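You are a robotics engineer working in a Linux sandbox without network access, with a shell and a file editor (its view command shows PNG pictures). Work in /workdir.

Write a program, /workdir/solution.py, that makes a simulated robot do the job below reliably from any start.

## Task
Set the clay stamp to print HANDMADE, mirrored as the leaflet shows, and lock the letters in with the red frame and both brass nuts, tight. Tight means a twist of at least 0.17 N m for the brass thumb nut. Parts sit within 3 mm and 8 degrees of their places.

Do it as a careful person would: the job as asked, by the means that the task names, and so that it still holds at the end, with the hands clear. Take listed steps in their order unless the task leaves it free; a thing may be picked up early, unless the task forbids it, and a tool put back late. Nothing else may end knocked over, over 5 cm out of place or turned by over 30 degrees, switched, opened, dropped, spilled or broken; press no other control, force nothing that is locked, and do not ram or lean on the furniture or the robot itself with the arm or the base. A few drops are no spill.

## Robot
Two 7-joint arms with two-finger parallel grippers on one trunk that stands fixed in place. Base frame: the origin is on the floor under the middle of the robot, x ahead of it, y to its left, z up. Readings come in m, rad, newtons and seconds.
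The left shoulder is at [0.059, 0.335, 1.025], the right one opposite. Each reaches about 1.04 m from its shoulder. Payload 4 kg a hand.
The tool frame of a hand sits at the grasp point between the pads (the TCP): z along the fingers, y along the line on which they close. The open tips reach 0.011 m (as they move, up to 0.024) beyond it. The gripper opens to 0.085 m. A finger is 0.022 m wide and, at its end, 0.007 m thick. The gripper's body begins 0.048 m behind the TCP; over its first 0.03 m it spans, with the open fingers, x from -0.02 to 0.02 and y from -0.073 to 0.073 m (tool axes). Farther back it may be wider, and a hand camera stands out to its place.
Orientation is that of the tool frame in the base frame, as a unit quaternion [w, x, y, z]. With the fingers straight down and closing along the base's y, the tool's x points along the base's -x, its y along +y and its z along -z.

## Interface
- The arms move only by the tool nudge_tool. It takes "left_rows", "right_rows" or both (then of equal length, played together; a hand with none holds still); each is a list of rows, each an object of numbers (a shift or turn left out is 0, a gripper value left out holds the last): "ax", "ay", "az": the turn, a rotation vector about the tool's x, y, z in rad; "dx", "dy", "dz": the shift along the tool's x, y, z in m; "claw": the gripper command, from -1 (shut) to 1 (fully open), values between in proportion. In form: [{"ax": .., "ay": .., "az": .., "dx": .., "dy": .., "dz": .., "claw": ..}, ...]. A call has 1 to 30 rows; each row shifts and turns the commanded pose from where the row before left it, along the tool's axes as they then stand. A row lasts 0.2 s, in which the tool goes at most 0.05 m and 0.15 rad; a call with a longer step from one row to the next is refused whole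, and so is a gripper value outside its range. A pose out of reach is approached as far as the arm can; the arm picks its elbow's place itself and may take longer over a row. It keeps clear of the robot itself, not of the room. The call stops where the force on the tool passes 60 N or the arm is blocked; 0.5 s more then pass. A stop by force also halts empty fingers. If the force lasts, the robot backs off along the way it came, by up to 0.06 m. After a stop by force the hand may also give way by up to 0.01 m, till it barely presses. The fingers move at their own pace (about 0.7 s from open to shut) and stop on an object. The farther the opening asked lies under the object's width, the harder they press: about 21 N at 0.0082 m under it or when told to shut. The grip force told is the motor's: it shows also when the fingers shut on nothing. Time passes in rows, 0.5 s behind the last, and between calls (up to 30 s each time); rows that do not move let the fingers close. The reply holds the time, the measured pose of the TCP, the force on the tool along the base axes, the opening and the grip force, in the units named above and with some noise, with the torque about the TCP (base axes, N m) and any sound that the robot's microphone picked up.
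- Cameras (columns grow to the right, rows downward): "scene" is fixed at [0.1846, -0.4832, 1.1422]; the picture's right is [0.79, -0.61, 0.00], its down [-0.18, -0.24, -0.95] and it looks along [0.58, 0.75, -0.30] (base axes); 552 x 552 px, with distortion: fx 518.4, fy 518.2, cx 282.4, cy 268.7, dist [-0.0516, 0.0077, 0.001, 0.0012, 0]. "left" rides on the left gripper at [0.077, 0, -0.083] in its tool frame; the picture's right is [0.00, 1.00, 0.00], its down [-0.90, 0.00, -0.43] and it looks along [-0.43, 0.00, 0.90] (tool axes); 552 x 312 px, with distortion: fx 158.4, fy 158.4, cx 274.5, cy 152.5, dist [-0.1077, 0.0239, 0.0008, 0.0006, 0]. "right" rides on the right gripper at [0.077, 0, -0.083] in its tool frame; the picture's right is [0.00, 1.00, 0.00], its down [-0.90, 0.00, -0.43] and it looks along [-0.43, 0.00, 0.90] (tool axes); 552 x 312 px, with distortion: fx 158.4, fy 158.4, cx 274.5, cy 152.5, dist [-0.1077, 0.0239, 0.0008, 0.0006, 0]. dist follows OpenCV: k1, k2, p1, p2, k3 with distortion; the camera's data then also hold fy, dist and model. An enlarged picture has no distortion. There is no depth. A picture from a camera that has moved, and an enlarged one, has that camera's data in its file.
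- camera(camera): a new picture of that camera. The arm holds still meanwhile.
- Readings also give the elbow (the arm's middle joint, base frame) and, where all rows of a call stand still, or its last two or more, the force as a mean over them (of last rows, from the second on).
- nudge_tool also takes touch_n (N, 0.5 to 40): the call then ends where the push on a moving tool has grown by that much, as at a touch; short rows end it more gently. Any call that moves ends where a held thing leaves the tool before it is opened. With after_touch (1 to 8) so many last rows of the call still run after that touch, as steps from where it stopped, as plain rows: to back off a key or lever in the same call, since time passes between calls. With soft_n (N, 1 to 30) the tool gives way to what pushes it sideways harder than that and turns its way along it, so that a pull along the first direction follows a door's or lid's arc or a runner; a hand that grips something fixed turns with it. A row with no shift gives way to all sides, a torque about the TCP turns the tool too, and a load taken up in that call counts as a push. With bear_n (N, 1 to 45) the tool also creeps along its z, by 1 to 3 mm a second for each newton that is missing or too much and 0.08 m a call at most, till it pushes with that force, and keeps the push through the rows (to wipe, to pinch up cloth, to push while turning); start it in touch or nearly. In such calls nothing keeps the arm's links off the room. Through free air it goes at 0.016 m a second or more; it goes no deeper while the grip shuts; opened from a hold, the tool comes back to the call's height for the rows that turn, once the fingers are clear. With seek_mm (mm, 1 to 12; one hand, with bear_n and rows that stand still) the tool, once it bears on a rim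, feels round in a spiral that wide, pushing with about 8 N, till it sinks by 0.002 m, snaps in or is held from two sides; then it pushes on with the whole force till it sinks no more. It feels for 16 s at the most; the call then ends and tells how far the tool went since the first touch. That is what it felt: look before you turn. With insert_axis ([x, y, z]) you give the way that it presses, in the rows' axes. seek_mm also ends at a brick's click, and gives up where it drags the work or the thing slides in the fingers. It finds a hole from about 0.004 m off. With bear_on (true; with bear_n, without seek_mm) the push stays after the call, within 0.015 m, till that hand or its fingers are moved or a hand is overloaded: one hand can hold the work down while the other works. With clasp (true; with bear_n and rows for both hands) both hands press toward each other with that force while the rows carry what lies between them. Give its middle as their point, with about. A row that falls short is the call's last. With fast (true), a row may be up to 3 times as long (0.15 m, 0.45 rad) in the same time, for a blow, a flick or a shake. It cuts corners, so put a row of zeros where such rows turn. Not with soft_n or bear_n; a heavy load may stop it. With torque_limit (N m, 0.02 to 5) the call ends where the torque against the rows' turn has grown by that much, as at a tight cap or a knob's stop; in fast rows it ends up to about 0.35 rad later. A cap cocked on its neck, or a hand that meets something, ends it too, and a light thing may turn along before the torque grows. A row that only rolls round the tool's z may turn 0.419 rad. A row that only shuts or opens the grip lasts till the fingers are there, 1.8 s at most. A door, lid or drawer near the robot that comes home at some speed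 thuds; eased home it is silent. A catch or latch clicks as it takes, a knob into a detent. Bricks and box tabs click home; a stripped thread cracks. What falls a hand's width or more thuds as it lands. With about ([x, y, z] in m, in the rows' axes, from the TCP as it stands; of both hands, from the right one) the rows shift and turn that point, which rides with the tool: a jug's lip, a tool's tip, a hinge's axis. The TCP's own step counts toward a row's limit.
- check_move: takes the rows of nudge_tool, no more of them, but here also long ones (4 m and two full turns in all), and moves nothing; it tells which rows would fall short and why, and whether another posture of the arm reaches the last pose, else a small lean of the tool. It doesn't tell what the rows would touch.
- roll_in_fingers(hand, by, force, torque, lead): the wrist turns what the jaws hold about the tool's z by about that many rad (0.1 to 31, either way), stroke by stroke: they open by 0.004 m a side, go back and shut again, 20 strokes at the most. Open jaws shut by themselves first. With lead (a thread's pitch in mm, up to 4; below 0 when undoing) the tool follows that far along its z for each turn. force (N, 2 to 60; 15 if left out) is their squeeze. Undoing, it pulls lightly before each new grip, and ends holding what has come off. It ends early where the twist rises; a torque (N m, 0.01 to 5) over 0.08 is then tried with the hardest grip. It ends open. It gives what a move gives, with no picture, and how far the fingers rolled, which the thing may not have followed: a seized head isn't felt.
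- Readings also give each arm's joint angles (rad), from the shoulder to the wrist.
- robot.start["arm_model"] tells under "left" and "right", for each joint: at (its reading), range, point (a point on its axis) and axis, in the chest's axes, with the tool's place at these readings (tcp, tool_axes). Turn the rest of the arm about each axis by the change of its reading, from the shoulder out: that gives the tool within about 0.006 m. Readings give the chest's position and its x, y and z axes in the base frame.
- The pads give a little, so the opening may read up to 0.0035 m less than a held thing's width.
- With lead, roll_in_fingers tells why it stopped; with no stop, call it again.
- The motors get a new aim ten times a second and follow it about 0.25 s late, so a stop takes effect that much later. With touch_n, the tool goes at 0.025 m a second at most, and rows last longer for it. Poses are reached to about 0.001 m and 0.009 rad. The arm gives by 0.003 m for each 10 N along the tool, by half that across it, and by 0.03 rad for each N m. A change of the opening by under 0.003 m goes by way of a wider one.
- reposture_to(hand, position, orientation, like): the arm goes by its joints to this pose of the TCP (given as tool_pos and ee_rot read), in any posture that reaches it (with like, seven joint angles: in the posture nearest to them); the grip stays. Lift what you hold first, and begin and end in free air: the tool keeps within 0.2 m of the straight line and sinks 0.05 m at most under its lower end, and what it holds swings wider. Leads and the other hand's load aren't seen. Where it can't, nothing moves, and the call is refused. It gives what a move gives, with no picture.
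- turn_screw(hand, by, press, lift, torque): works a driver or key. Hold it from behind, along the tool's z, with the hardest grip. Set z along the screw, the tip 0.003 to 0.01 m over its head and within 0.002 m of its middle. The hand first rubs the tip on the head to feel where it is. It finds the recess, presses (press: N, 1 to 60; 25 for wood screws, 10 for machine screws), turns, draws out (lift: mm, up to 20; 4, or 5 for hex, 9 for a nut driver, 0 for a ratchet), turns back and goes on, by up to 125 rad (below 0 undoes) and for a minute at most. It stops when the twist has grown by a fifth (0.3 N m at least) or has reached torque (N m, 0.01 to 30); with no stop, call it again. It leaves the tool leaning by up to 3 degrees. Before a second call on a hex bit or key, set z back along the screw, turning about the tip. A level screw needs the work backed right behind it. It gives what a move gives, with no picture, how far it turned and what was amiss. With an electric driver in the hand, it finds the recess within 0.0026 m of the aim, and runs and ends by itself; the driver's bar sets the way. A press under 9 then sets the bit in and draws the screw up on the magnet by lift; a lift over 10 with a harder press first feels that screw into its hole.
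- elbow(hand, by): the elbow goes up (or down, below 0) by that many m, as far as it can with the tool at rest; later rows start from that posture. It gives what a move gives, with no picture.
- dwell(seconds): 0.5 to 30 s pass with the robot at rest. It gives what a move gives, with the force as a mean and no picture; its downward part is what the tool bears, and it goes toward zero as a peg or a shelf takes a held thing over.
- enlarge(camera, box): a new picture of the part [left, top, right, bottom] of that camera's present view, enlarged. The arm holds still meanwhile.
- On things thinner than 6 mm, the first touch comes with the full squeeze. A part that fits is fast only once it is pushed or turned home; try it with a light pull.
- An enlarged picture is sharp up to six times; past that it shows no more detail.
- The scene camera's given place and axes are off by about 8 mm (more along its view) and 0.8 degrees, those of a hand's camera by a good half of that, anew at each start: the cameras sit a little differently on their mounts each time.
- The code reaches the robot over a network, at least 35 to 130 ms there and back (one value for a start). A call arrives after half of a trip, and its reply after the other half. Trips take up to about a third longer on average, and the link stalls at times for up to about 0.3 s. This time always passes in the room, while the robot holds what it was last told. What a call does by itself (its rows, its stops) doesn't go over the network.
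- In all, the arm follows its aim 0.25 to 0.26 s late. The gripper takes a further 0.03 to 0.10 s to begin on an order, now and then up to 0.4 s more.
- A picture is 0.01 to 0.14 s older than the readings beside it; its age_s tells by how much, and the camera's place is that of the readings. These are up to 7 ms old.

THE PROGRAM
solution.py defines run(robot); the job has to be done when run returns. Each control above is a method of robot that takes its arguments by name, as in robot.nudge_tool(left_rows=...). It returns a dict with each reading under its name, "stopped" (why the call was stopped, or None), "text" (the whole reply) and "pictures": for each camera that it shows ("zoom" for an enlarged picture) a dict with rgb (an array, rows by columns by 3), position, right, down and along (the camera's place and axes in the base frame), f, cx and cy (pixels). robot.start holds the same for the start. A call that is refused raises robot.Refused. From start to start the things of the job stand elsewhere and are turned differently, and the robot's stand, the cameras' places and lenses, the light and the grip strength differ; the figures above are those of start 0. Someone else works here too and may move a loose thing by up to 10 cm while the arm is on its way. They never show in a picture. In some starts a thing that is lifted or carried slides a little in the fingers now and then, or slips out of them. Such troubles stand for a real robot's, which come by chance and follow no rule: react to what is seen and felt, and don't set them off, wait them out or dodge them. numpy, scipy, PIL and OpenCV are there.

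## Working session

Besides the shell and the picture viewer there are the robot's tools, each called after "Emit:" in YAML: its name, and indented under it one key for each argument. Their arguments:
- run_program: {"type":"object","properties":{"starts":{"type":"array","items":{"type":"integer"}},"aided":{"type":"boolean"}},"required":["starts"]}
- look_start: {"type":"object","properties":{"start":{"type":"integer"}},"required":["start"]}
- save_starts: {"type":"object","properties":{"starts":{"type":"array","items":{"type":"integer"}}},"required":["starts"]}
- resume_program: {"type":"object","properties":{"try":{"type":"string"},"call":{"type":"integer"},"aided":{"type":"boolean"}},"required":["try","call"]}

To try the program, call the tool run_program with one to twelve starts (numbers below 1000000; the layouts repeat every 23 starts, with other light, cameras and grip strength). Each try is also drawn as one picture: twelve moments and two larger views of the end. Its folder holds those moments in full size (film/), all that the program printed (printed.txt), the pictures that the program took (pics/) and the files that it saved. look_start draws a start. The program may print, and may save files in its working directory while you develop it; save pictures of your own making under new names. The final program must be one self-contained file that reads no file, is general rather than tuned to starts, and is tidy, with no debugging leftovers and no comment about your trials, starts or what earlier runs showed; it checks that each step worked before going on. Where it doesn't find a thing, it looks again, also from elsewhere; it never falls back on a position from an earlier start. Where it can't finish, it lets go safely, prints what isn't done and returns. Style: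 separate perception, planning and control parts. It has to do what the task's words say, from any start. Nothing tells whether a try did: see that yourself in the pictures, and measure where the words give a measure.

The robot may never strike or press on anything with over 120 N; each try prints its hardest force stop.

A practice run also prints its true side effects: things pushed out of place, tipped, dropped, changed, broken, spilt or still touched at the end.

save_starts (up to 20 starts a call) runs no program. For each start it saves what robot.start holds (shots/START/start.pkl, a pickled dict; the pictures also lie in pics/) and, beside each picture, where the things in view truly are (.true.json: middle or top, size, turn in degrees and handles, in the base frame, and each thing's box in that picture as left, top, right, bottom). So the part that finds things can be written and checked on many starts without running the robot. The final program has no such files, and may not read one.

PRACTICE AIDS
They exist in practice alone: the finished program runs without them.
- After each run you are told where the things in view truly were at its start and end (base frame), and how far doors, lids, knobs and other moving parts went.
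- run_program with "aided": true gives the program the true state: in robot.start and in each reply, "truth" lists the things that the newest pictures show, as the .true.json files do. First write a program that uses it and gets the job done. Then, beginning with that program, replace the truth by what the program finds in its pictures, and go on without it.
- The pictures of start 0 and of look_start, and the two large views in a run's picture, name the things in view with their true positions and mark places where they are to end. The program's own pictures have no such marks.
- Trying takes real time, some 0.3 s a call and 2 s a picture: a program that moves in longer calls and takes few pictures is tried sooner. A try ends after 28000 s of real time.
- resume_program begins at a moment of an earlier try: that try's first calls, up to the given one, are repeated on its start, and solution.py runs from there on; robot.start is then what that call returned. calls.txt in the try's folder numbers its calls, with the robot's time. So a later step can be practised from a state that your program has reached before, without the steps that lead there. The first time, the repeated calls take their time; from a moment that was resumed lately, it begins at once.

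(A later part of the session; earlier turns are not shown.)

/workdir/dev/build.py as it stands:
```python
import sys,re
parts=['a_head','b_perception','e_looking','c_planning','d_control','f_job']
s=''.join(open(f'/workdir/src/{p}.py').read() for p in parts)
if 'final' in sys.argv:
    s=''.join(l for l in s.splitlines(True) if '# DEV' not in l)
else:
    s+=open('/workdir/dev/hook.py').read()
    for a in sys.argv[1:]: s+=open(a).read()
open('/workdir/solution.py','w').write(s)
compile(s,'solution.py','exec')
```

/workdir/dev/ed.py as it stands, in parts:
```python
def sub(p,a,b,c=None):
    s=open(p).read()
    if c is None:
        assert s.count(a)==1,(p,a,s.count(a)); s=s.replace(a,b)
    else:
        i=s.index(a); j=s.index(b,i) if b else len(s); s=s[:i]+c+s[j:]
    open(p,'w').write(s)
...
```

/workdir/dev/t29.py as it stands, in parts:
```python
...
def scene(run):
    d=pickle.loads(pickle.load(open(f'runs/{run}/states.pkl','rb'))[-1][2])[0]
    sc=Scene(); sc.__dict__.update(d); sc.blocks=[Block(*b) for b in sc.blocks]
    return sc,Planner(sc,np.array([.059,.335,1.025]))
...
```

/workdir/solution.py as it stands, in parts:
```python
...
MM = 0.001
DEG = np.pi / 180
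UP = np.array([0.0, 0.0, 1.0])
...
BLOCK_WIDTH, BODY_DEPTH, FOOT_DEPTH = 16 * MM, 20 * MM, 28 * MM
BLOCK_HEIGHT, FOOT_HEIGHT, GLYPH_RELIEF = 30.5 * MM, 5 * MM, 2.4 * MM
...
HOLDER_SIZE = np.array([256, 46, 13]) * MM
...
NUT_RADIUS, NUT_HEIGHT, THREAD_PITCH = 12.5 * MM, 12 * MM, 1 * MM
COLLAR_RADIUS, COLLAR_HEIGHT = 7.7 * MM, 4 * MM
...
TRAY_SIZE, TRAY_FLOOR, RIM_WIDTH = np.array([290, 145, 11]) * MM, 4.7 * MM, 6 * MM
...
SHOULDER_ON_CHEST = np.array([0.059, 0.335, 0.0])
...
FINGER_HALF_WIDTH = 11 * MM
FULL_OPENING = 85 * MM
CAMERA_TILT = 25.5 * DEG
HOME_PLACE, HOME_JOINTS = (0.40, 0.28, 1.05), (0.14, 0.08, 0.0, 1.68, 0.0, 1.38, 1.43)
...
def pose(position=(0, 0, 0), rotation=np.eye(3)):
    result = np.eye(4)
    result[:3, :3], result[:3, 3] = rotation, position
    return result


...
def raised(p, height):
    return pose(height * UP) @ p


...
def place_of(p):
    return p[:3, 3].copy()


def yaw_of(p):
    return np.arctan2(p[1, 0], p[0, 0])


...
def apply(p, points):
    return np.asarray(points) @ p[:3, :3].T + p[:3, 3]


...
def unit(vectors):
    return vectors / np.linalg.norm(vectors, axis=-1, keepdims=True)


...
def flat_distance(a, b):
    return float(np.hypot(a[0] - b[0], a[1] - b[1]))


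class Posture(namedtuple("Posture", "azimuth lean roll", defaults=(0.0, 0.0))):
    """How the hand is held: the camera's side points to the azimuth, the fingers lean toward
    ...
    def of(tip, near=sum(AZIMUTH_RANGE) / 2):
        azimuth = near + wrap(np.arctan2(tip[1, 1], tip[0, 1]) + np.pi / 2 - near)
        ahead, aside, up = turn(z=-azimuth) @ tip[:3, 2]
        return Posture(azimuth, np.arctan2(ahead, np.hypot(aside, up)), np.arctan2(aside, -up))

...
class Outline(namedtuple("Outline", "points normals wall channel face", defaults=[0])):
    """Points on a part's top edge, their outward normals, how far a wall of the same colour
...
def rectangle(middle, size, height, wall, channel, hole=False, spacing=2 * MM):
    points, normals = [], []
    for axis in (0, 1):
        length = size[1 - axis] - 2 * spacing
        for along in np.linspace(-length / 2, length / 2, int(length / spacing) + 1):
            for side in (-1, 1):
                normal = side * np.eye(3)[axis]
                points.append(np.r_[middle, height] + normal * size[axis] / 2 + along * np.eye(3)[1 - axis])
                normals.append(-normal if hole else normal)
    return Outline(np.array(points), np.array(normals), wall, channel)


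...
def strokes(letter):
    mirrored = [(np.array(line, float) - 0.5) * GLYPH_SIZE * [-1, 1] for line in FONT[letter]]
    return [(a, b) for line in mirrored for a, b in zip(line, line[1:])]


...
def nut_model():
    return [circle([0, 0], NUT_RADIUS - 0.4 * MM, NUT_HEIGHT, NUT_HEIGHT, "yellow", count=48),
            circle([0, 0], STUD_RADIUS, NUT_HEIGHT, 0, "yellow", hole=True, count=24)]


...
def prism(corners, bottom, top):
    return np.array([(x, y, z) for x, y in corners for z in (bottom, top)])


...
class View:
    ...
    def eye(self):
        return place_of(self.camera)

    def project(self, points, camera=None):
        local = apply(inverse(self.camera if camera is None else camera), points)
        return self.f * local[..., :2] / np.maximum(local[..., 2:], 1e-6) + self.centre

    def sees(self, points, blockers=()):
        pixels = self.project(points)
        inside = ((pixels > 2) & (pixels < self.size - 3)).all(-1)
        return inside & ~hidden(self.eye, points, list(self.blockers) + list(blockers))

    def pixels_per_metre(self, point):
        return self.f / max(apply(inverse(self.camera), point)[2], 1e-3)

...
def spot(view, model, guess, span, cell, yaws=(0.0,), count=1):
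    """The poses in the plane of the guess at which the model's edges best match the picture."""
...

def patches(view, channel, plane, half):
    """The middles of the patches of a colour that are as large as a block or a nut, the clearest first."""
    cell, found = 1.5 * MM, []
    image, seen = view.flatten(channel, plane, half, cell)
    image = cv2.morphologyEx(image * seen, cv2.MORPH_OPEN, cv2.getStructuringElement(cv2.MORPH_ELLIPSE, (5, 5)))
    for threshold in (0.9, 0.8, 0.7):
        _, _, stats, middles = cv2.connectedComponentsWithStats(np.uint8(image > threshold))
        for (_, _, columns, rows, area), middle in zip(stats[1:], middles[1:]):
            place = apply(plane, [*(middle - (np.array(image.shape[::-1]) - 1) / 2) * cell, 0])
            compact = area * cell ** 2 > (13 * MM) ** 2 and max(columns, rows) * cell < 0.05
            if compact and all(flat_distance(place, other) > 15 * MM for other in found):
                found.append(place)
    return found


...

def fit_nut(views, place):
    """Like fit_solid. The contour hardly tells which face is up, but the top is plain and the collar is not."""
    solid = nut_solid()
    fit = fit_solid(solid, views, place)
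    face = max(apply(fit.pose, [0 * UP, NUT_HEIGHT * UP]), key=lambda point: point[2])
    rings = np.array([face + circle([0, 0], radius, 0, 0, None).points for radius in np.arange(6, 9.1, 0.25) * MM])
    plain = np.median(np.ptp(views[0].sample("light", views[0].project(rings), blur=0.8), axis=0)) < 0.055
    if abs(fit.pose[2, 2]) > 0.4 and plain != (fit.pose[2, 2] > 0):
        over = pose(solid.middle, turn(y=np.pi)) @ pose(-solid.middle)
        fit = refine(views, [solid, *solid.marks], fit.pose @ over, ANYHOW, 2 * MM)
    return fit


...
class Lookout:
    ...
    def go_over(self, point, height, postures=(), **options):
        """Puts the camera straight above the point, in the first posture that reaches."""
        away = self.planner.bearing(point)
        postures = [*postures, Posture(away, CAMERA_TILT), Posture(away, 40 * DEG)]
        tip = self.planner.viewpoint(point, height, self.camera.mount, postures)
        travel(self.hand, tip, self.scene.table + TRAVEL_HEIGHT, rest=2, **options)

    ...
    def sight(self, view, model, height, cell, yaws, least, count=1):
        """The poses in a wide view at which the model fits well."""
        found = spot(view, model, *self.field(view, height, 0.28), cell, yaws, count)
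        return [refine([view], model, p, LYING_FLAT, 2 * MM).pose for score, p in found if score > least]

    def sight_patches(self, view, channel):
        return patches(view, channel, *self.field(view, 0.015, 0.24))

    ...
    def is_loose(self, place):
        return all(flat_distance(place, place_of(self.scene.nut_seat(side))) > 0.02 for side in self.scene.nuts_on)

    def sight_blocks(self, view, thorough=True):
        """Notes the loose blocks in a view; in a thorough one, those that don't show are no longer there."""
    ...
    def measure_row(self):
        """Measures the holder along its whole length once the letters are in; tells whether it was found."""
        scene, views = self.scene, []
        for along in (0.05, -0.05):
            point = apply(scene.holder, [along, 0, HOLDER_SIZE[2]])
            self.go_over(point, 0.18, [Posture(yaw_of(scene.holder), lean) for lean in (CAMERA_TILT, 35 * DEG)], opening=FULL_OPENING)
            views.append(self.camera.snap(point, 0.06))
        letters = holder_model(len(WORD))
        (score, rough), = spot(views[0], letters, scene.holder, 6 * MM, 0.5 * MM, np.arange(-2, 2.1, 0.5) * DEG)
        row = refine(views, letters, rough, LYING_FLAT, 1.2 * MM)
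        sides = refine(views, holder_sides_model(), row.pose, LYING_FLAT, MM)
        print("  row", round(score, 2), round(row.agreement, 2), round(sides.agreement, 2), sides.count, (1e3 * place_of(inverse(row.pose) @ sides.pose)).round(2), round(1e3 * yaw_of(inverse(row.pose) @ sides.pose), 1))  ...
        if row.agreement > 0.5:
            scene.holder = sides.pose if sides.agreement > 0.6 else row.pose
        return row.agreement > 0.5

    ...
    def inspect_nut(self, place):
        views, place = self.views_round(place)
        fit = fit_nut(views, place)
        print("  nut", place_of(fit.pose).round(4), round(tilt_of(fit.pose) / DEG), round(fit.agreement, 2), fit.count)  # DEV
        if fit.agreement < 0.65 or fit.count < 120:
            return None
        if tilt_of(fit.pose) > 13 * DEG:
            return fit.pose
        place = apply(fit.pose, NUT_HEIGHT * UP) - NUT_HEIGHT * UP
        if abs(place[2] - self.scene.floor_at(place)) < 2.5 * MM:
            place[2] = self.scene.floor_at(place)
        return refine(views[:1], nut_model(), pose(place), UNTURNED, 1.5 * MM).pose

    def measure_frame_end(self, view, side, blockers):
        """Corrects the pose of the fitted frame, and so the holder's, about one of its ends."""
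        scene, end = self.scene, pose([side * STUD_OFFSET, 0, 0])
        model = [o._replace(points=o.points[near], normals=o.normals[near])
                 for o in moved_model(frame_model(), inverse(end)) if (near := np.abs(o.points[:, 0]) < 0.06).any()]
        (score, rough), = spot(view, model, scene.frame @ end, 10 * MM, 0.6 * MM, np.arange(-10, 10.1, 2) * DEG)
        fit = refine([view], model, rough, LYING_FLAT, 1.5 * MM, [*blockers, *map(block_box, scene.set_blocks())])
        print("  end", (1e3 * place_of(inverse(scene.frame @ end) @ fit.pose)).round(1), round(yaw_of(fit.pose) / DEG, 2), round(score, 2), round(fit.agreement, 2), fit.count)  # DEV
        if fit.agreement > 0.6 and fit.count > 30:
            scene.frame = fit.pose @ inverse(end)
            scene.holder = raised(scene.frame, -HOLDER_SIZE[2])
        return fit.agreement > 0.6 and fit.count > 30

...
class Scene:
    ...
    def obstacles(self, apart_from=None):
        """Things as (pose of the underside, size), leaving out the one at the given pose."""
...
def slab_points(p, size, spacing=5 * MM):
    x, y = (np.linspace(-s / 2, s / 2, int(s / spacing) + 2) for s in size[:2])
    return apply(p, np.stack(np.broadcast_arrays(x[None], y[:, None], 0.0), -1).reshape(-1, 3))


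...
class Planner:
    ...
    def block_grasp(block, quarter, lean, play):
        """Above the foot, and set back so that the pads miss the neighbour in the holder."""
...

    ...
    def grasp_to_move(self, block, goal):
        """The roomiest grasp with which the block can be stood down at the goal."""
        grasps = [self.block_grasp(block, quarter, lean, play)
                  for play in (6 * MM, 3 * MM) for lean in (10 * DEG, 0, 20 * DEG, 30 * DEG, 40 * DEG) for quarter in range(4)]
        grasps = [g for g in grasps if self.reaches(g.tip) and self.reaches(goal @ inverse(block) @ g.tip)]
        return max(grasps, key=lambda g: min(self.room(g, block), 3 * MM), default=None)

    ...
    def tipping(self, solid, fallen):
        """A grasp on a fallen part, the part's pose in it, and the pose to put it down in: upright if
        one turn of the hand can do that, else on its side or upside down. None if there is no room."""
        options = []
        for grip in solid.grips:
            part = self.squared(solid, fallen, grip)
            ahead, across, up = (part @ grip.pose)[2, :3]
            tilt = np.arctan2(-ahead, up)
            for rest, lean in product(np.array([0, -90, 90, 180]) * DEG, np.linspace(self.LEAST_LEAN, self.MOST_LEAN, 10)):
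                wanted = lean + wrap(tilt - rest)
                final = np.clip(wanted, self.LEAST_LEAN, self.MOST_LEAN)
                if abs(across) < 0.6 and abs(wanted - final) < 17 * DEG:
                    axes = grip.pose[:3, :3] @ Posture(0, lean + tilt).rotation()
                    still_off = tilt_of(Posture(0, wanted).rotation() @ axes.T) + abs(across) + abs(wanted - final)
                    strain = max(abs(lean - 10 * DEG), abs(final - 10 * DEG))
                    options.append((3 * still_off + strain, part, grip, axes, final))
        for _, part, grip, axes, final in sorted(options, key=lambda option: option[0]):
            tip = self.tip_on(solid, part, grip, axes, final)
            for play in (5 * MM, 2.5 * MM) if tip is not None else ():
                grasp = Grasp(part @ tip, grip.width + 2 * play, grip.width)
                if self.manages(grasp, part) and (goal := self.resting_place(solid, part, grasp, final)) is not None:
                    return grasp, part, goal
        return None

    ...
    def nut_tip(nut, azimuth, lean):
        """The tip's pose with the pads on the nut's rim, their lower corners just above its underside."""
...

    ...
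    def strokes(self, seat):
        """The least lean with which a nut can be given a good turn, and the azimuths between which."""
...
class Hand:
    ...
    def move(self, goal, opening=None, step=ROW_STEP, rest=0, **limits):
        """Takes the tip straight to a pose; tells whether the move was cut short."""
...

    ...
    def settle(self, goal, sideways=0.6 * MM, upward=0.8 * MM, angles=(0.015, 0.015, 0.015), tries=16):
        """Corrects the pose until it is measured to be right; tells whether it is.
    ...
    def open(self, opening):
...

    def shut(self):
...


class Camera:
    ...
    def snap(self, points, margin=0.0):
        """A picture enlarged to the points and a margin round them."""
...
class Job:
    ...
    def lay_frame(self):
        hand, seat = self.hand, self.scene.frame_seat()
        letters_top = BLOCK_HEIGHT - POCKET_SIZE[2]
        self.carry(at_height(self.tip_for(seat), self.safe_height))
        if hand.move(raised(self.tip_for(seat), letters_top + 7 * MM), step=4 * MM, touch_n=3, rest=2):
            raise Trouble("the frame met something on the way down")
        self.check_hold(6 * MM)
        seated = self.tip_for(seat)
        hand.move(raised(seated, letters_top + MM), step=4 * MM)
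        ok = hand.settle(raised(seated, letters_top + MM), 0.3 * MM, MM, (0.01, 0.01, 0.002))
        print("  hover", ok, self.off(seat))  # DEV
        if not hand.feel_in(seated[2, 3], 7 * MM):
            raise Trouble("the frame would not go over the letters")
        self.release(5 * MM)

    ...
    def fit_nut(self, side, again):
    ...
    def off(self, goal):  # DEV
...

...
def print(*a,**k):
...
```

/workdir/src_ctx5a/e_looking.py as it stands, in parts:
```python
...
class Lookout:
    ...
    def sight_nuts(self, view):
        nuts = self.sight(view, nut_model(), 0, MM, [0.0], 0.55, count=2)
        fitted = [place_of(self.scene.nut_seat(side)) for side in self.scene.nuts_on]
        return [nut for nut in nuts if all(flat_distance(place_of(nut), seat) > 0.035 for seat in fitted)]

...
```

```bash
cd /workdir && cp -r src src_ctx7a && cat dev/ed.py && python3 - <<'E'
import re
exec(open('dev/ed.py').read())
sub(J,'''        ok = hand.settle(raised(seated, letters_top + MM), 0.3 * MM, MM, (0.01, 0.01, 0.002))
        print("  hover", ok, self.off(seat))  # DEV''','''        hand.settle(raised(seated, letters_top + MM), 0.3 * MM, MM, (0.01, 0.01, 0.002))
        print("  hover", self.off(seat))  # DEV''')
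sub(P,'def patches(view, channel, plane, half):','def colour_patches(view, channel, plane, half):')
sub(L,'return patches(view, channel,','return colour_patches(view, channel,')
sub(P,'def fit_nut(views, place):','def fit_loose_nut(views, place):')
sub(L,'fit = fit_nut(views, place)','fit = fit_loose_nut(views, place)')
E
python3 dev/build.py final; python3 -m pyflakes solution.py 2>&1 | head; python3 -m pycodestyle --max-line-length=120 solution.py 2>&1 | head -5; awk 'length>120{print FILENAME": "FNR": "length}' solution.py | wc -l; wc -l solution.py
python3 - <<'E'
import ast,re,collections
s=open('/workdir/solution.py').read()
t=ast.parse(s)
names=collections.Counter(re.findall(r'[A-Za-z_][A-Za-z_0-9]*',s))
for n in ast.walk(t):
    if isinstance(n,(ast.FunctionDef,ast.ClassDef)) and names[n.name]<2: print('unused def',n.name)
    if isinstance(n,ast.Name) and isinstance(n.ctx,ast.Store) and names[n.id]<2: print('unused',n.id)
    if isinstance(n,ast.alias) and names[(n.asname or n.name).split('.')[-1]]<2: print('unused import',n.name)
    if isinstance(n,ast.FunctionDef):
        body=ast.unparse(n)
        c=collections.Counter(re.findall(r'[A-Za-z_][A-Za-z_0-9]*',body))
        for m in ast.walk(n):
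            if isinstance(m,ast.Name) and isinstance(m.ctx,ast.Store) and c[m.id]<2 and m.id!='_': print('unused local',n.name,m.id)
            if isinstance(m,ast.arg) and c[m.arg]<2 and m.arg!='self': print('unused arg',n.name,m.arg)
E
awk 'length>120{print FNR": "$0}' solution.py
```

```text
def sub(p,a,b,c=None):
    s=open(p).read()
    if c is None:
        assert s.count(a)==1,(p,a,s.count(a)); s=s.replace(a,b)
    else:
        i=s.index(a); j=s.index(b,i) if b else len(s); s=s[:i]+c+s[j:]
    open(p,'w').write(s)
H,P,C,D,L,J=[f'/workdir/src/{n}.py' for n in 'a_head b_perception c_planning d_control e_looking f_job'.split()]
python3.13: No module named pyflakes
python3.13: No module named pycodestyle
23
1985 solution.py
unused def run
unused local measure_row score
unused local measure_frame_end score
216:         return [Outline(points, unit(normals * [1, 1, 0]), 0, channel) for points, normals, channel in seen if len(points)]
321:     pieces = [prism(corners * [BLOCK_WIDTH, FOOT_DEPTH], 0, FOOT_HEIGHT), prism(corners * [BLOCK_WIDTH, BODY_DEPTH], 0, top)]
335:     pieces = [prism(corners * COLLAR_RADIUS, 0, NUT_HEIGHT), prism(corners * (NUT_RADIUS - 0.3 * MM), COLLAR_HEIGHT, NUT_HEIGHT)]
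658:                 same = [i for i, place in enumerate(places) if letters[i] == block.letter and flat_distance(place, top) < 0.025]
662:                 sightings.append((view, same[0] if same else len(places) - 1, view.project(top), view.pixels_per_metre(top)))
713:         low, high = np.maximum(self.WORK_AREA[0], view.eye[:2] - extent), np.minimum(self.WORK_AREA[1], view.eye[:2] + extent)
753:         return [nut for nut in self.sight(view, nut_model(), 0, MM, [0.0], 0.55, count=2) if self.is_loose(place_of(nut))]
770:         scene.blocks = [block for block in scene.blocks if not (thorough and view.sees(apply(block.pose, corners)).all())]
804:             self.go_over(apply(part, [side * 0.07, 0, 0]) - [0.035, 0, 0], 0.25, [Posture(0, CAMERA_TILT)], opening=FULL_OPENING)
917:             self.go_over(point, 0.18, [Posture(yaw_of(scene.holder), lean) for lean in (CAMERA_TILT, 35 * DEG)], opening=FULL_OPENING)
1116:                 things.append((self.tray @ pose([side * (TRAY_SIZE[0] - RIM_WIDTH) / 2, 0, 0]), [RIM_WIDTH, *TRAY_SIZE[1:]]))
1117:                 things.append((self.tray @ pose([0, side * (TRAY_SIZE[1] - RIM_WIDTH) / 2, 0]), [TRAY_SIZE[0], RIM_WIDTH, TRAY_SIZE[2]]))
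1126:     points = [*slab_points(pose([0.075, 0, -0.093]), [0.05, 0.05], 0.008), *slab_points(pose([0, 0, -0.1]), [0.076, 0.09], 0.008)]
1128:                                                  (27, 14, 11), (34, 26, 14), (42, 32, 19), (52, 42, 20), (72, 58, 20)]) * MM:
1197:                   for play in (6 * MM, 3 * MM) for lean in (10 * DEG, 0, 20 * DEG, 30 * DEG, 40 * DEG) for quarter in range(4)]
1265:             for rest, lean in product(np.array([0, -90, 90, 180]) * DEG, np.linspace(self.LEAST_LEAN, self.MOST_LEAN, 10)):
1298:         choices = product(np.array([0, 20, 35]) * DEG, (0, 0.035, -0.035), np.arange(0, 46, 1.5) * DEG, ways, (1, -1), (1, -1))
1378:         self.shoulder = np.array(robot.start["chest position"]) + SHOULDER_ON_CHEST @ np.array(robot.start["chest axes"])
1563:         local = np.concatenate([local + margin * np.array(side) for side in ((1, 0, 0), (-1, 0, 0), (0, 1, 0), (0, -1, 0))])
1567:         pixels = flat * (1 + lens["dist"][0] * square + lens["dist"][1] * square ** 2) * lens["f"] + [lens["cx"], lens["cy"]]
1620:         before = grasp.tip @ pose([0, 0, -0.012]) if abs(Posture.of(grasp.tip).roll) > 3 * DEG else raised(grasp.tip, 0.012)
1676:         """Goes over a pose with the fingers nearly upright all the way, as the wrist cannot swing round at a strong lean."""
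1880:         if hand.move(self.planner.nut_tip(nut, strokes.start, strokes.lean)) or abs(hand.shut() - 2 * NUT_RADIUS) > 3 * MM:
```

```bash
cd /workdir && python3 - <<'E'
exec(open('dev/ed.py').read())
sub(P,'''        return [Outline(points, unit(normals * [1, 1, 0]), 0, channel) for points, normals, channel in seen if len(points)]''',
'''        return [Outline(points, unit(normals * [1, 1, 0]), 0, channel)
                for points, normals, channel in seen if len(points)]''')
sub(P,'''    pieces = [prism(corners * [BLOCK_WIDTH, FOOT_DEPTH], 0, FOOT_HEIGHT), prism(corners * [BLOCK_WIDTH, BODY_DEPTH], 0, top)]''',
'''    pieces = [prism(corners * [BLOCK_WIDTH, FOOT_DEPTH], 0, FOOT_HEIGHT),
              prism(corners * [BLOCK_WIDTH, BODY_DEPTH], 0, top)]''')
sub(P,'''    pieces = [prism(corners * COLLAR_RADIUS, 0, NUT_HEIGHT), prism(corners * (NUT_RADIUS - 0.3 * MM), COLLAR_HEIGHT, NUT_HEIGHT)]''',
'''    pieces = [prism(corners * COLLAR_RADIUS, 0, NUT_HEIGHT),
              prism(corners * (NUT_RADIUS - 0.3 * MM), COLLAR_HEIGHT, NUT_HEIGHT)]''')
sub(P,'''                same = [i for i, place in enumerate(places) if letters[i] == block.letter and flat_distance(place, top) < 0.025]
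''','''                same = [i for i, place in enumerate(places)
                        if letters[i] == block.letter and flat_distance(place, top) < 0.025]
''')
sub(P,'''                sightings.append((view, same[0] if same else len(places) - 1, view.project(top), view.pixels_per_metre(top)))
''','''                index = same[0] if same else len(places) - 1
                sightings.append((view, index, view.project(top), view.pixels_per_metre(top)))
''')
sub(L,'''        low, high = np.maximum(self.WORK_AREA[0], view.eye[:2] - extent), np.minimum(self.WORK_AREA[1], view.eye[:2] + extent)
''','''        low = np.maximum(self.WORK_AREA[0], view.eye[:2] - extent)
        high = np.minimum(self.WORK_AREA[1], view.eye[:2] + extent)
''')
sub(L,'''        return [nut for nut in self.sight(view, nut_model(), 0, MM, [0.0], 0.55, count=2) if self.is_loose(place_of(nut))]
''','''        nuts = self.sight(view, nut_model(), 0, MM, [0.0], 0.55, count=2)
        return [nut for nut in nuts if self.is_loose(place_of(nut))]
''')
sub(L,'''        scene.blocks = [block for block in scene.blocks if not (thorough and view.sees(apply(block.pose, corners)).all())]
''','''        if thorough:
            scene.blocks = [block for block in scene.blocks if not view.sees(apply(block.pose, corners)).all()]
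''')
sub(L,'''            self.go_over(apply(part, [side * 0.07, 0, 0]) - [0.035, 0, 0], 0.25, [Posture(0, CAMERA_TILT)], opening=FULL_OPENING)
            self.sight_blocks(self.camera.snap(apply(part, [side * 0.07, 0, BLOCK_HEIGHT]), 0.07))
''','''            middle = apply(part, [side * 0.07, 0, 0])
            self.go_over(middle - [0.035, 0, 0], 0.25, [Posture(0, CAMERA_TILT)], opening=FULL_OPENING)
            self.sight_blocks(self.camera.snap(middle + BLOCK_HEIGHT * UP, 0.07))
''')
sub(L,'''        scene, views = self.scene, []
        for along in (0.05, -0.05):
            point = apply(scene.holder, [along, 0, HOLDER_SIZE[2]])
            self.go_over(point, 0.18, [Posture(yaw_of(scene.holder), lean) for lean in (CAMERA_TILT, 35 * DEG)], opening=FULL_OPENING)
''','''        scene, views = self.scene, []
        postures = [Posture(yaw_of(scene.holder), lean) for lean in (CAMERA_TILT, 35 * DEG)]
        for along in (0.05, -0.05):
            point = apply(scene.holder, [along, 0, HOLDER_SIZE[2]])
            self.go_over(point, 0.18, postures, opening=FULL_OPENING)
''')
sub(L,'(score, rough), = spot(views[0], letters,','(_, rough), = spot(views[0], letters,')
sub(L,'print("  row", round(score, 2), ','print("  row", ')
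sub(L,'(score, rough), = spot(view, model, scene.frame @ end,','(_, rough), = spot(view, model, scene.frame @ end,')
sub(L,'round(yaw_of(fit.pose) / DEG, 2), round(score, 2), ','round(yaw_of(fit.pose) / DEG, 2), ')
sub(C,'''            for side in (-1, 1):
                things.append((self.tray @ pose([side * (TRAY_SIZE[0] - RIM_WIDTH) / 2, 0, 0]), [RIM_WIDTH, *TRAY_SIZE[1:]]))
                things.append((self.tray @ pose([0, side * (TRAY_SIZE[1] - RIM_WIDTH) / 2, 0]), [TRAY_SIZE[0], RIM_WIDTH, TRAY_SIZE[2]]))
''','''            for across, side in product(np.eye(3)[:2], (-1, 1)):
                rim = self.tray @ pose(side * across * (TRAY_SIZE - RIM_WIDTH) / 2)
                things.append((rim, np.where(across, RIM_WIDTH, TRAY_SIZE)))
''')
sub(C,'''    points = [*slab_points(pose([0.075, 0, -0.093]), [0.05, 0.05], 0.008), *slab_points(pose([0, 0, -0.1]), [0.076, 0.09], 0.008)]
    for back, thickness, half_width in np.array([(0, 7.5, 11), (4, 7.5, 11), (8, 8, 11), (14, 12, 11), (20, 14, 11),
                                                 (27, 14, 11), (34, 26, 14), (42, 32, 19), (52, 42, 20), (72, 58, 20)]) * MM:
''','''    points = [*slab_points(pose([0.075, 0, -0.093]), [0.05, 0.05], 0.008),
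              *slab_points(pose([0, 0, -0.1]), [0.076, 0.09], 0.008)]
    for back, thickness, half_width in FINGER_SECTIONS:
''')
sub(H,'''FULL_OPENING = 85 * MM
''','''# Sections through a finger and its links: distance behind the tip, thickness, half width.
FINGER_SECTIONS = np.array([(0, 7.5, 11), (4, 7.5, 11), (8, 8, 11), (14, 12, 11), (20, 14, 11),
                            (27, 14, 11), (34, 26, 14), (42, 32, 19), (52, 42, 20), (72, 58, 20)]) * MM
FULL_OPENING = 85 * MM
''')
sub(C,'''        grasps = [self.block_grasp(block, quarter, lean, play)
                  for play in (6 * MM, 3 * MM) for lean in (10 * DEG, 0, 20 * DEG, 30 * DEG, 40 * DEG) for quarter in range(4)]
''','''        choices = product((6 * MM, 3 * MM), np.array([10, 0, 20, 30, 40]) * DEG, range(4))
        grasps = [self.block_grasp(block, quarter, lean, play) for play, lean, quarter in choices]
''')
sub(C,'''        options = []
        for grip, skew''','''        options, leans = [], np.linspace(self.LEAST_LEAN, self.MOST_LEAN, 10)
        for grip, skew''')
sub(C,'''np.array([0, -90, 90, 180]) * DEG, np.linspace(self.LEAST_LEAN, self.MOST_LEAN, 10)):''','''np.array([0, -90, 90, 180]) * DEG, leans):''')
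sub(C,'''        choices = product(np.array([0, 20, 35]) * DEG, (0, 0.035, -0.035), np.arange(0, 46, 1.5) * DEG, ways, (1, -1), (1, -1))
        for lean, along, roll, way, side, inward in choices:
''','''        leans, rolls = np.array([0, 20, 35]) * DEG, np.arange(0, 46, 1.5) * DEG
        for lean, along, roll, way, side, inward in product(leans, (0, 0.035, -0.035), rolls, ways, (1, -1), (1, -1)):
''')
sub(D,'''        self.shoulder = np.array(robot.start["chest position"]) + SHOULDER_ON_CHEST @ np.array(robot.start["chest axes"])
''','''        self.shoulder = robot.start["chest position"] + SHOULDER_ON_CHEST @ np.array(robot.start["chest axes"])
''')
sub(D,'''        local = np.concatenate([local + margin * np.array(side) for side in ((1, 0, 0), (-1, 0, 0), (0, 1, 0), (0, -1, 0))])
''','''        local = np.concatenate([local + side * margin * axis for axis in np.eye(3)[:2] for side in (-1, 1)])
''')
sub(D,'''        pixels = flat * (1 + lens["dist"][0] * square + lens["dist"][1] * square ** 2) * lens["f"] + [lens["cx"], lens["cy"]]
''','''        distorted = flat * (1 + lens["dist"][0] * square + lens["dist"][1] * square ** 2)
        pixels = distorted * lens["f"] + [lens["cx"], lens["cy"]]
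''')
sub(J,'''        before = grasp.tip @ pose([0, 0, -0.012]) if abs(Posture.of(grasp.tip).roll) > 3 * DEG else raised(grasp.tip, 0.012)
''','''        rolled = abs(Posture.of(grasp.tip).roll) > 3 * DEG
        before = grasp.tip @ pose([0, 0, -0.012]) if rolled else raised(grasp.tip, 0.012)
''')
sub(J,'''        """Goes over a pose with the fingers nearly upright all the way, as the wrist cannot swing round at a strong lean."""
''','''        """Goes over a pose with the fingers nearly upright, as the wrist cannot swing round at a strong lean."""
''')
sub(J,'''        if hand.move(self.planner.nut_tip(nut, strokes.start, strokes.lean)) or abs(hand.shut() - 2 * NUT_RADIUS) > 3 * MM:
''','''        stopped = hand.move(self.planner.nut_tip(nut, strokes.start, strokes.lean))
        if stopped or abs(hand.shut() - 2 * NUT_RADIUS) > 3 * MM:
''')
E
python3 dev/build.py final; awk 'length>120{print FNR": "$0}' solution.py; python3 dev/build.py; python3 - <<'E'
import importlib.util,numpy as np
s=open('/workdir/solution.py').read().split("import pickle as _pk")[0]
g={}; exec(s,g)
sc=g['Scene'](); sc.tray=g['level_pose']([0.6,0,0.74],0.3)
for p,z in sc.obstacles(): print(p[:3,3].round(3),z)
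print(g['gripper_points'](0.03).shape)
E
```

```text
[0. 0. 0.] [4.   4.   0.74]
[0.6  0.   0.74] [0.29   0.145  0.0047]
[ 0.464 -0.042  0.74 ] [0.006 0.145 0.011]
[0.736 0.042 0.74 ] [0.006 0.145 0.011]
[ 0.621 -0.066  0.74 ] [0.29  0.006 0.011]
[0.579 0.066 0.74 ] [0.29  0.006 0.011]
(1201, 3)
```

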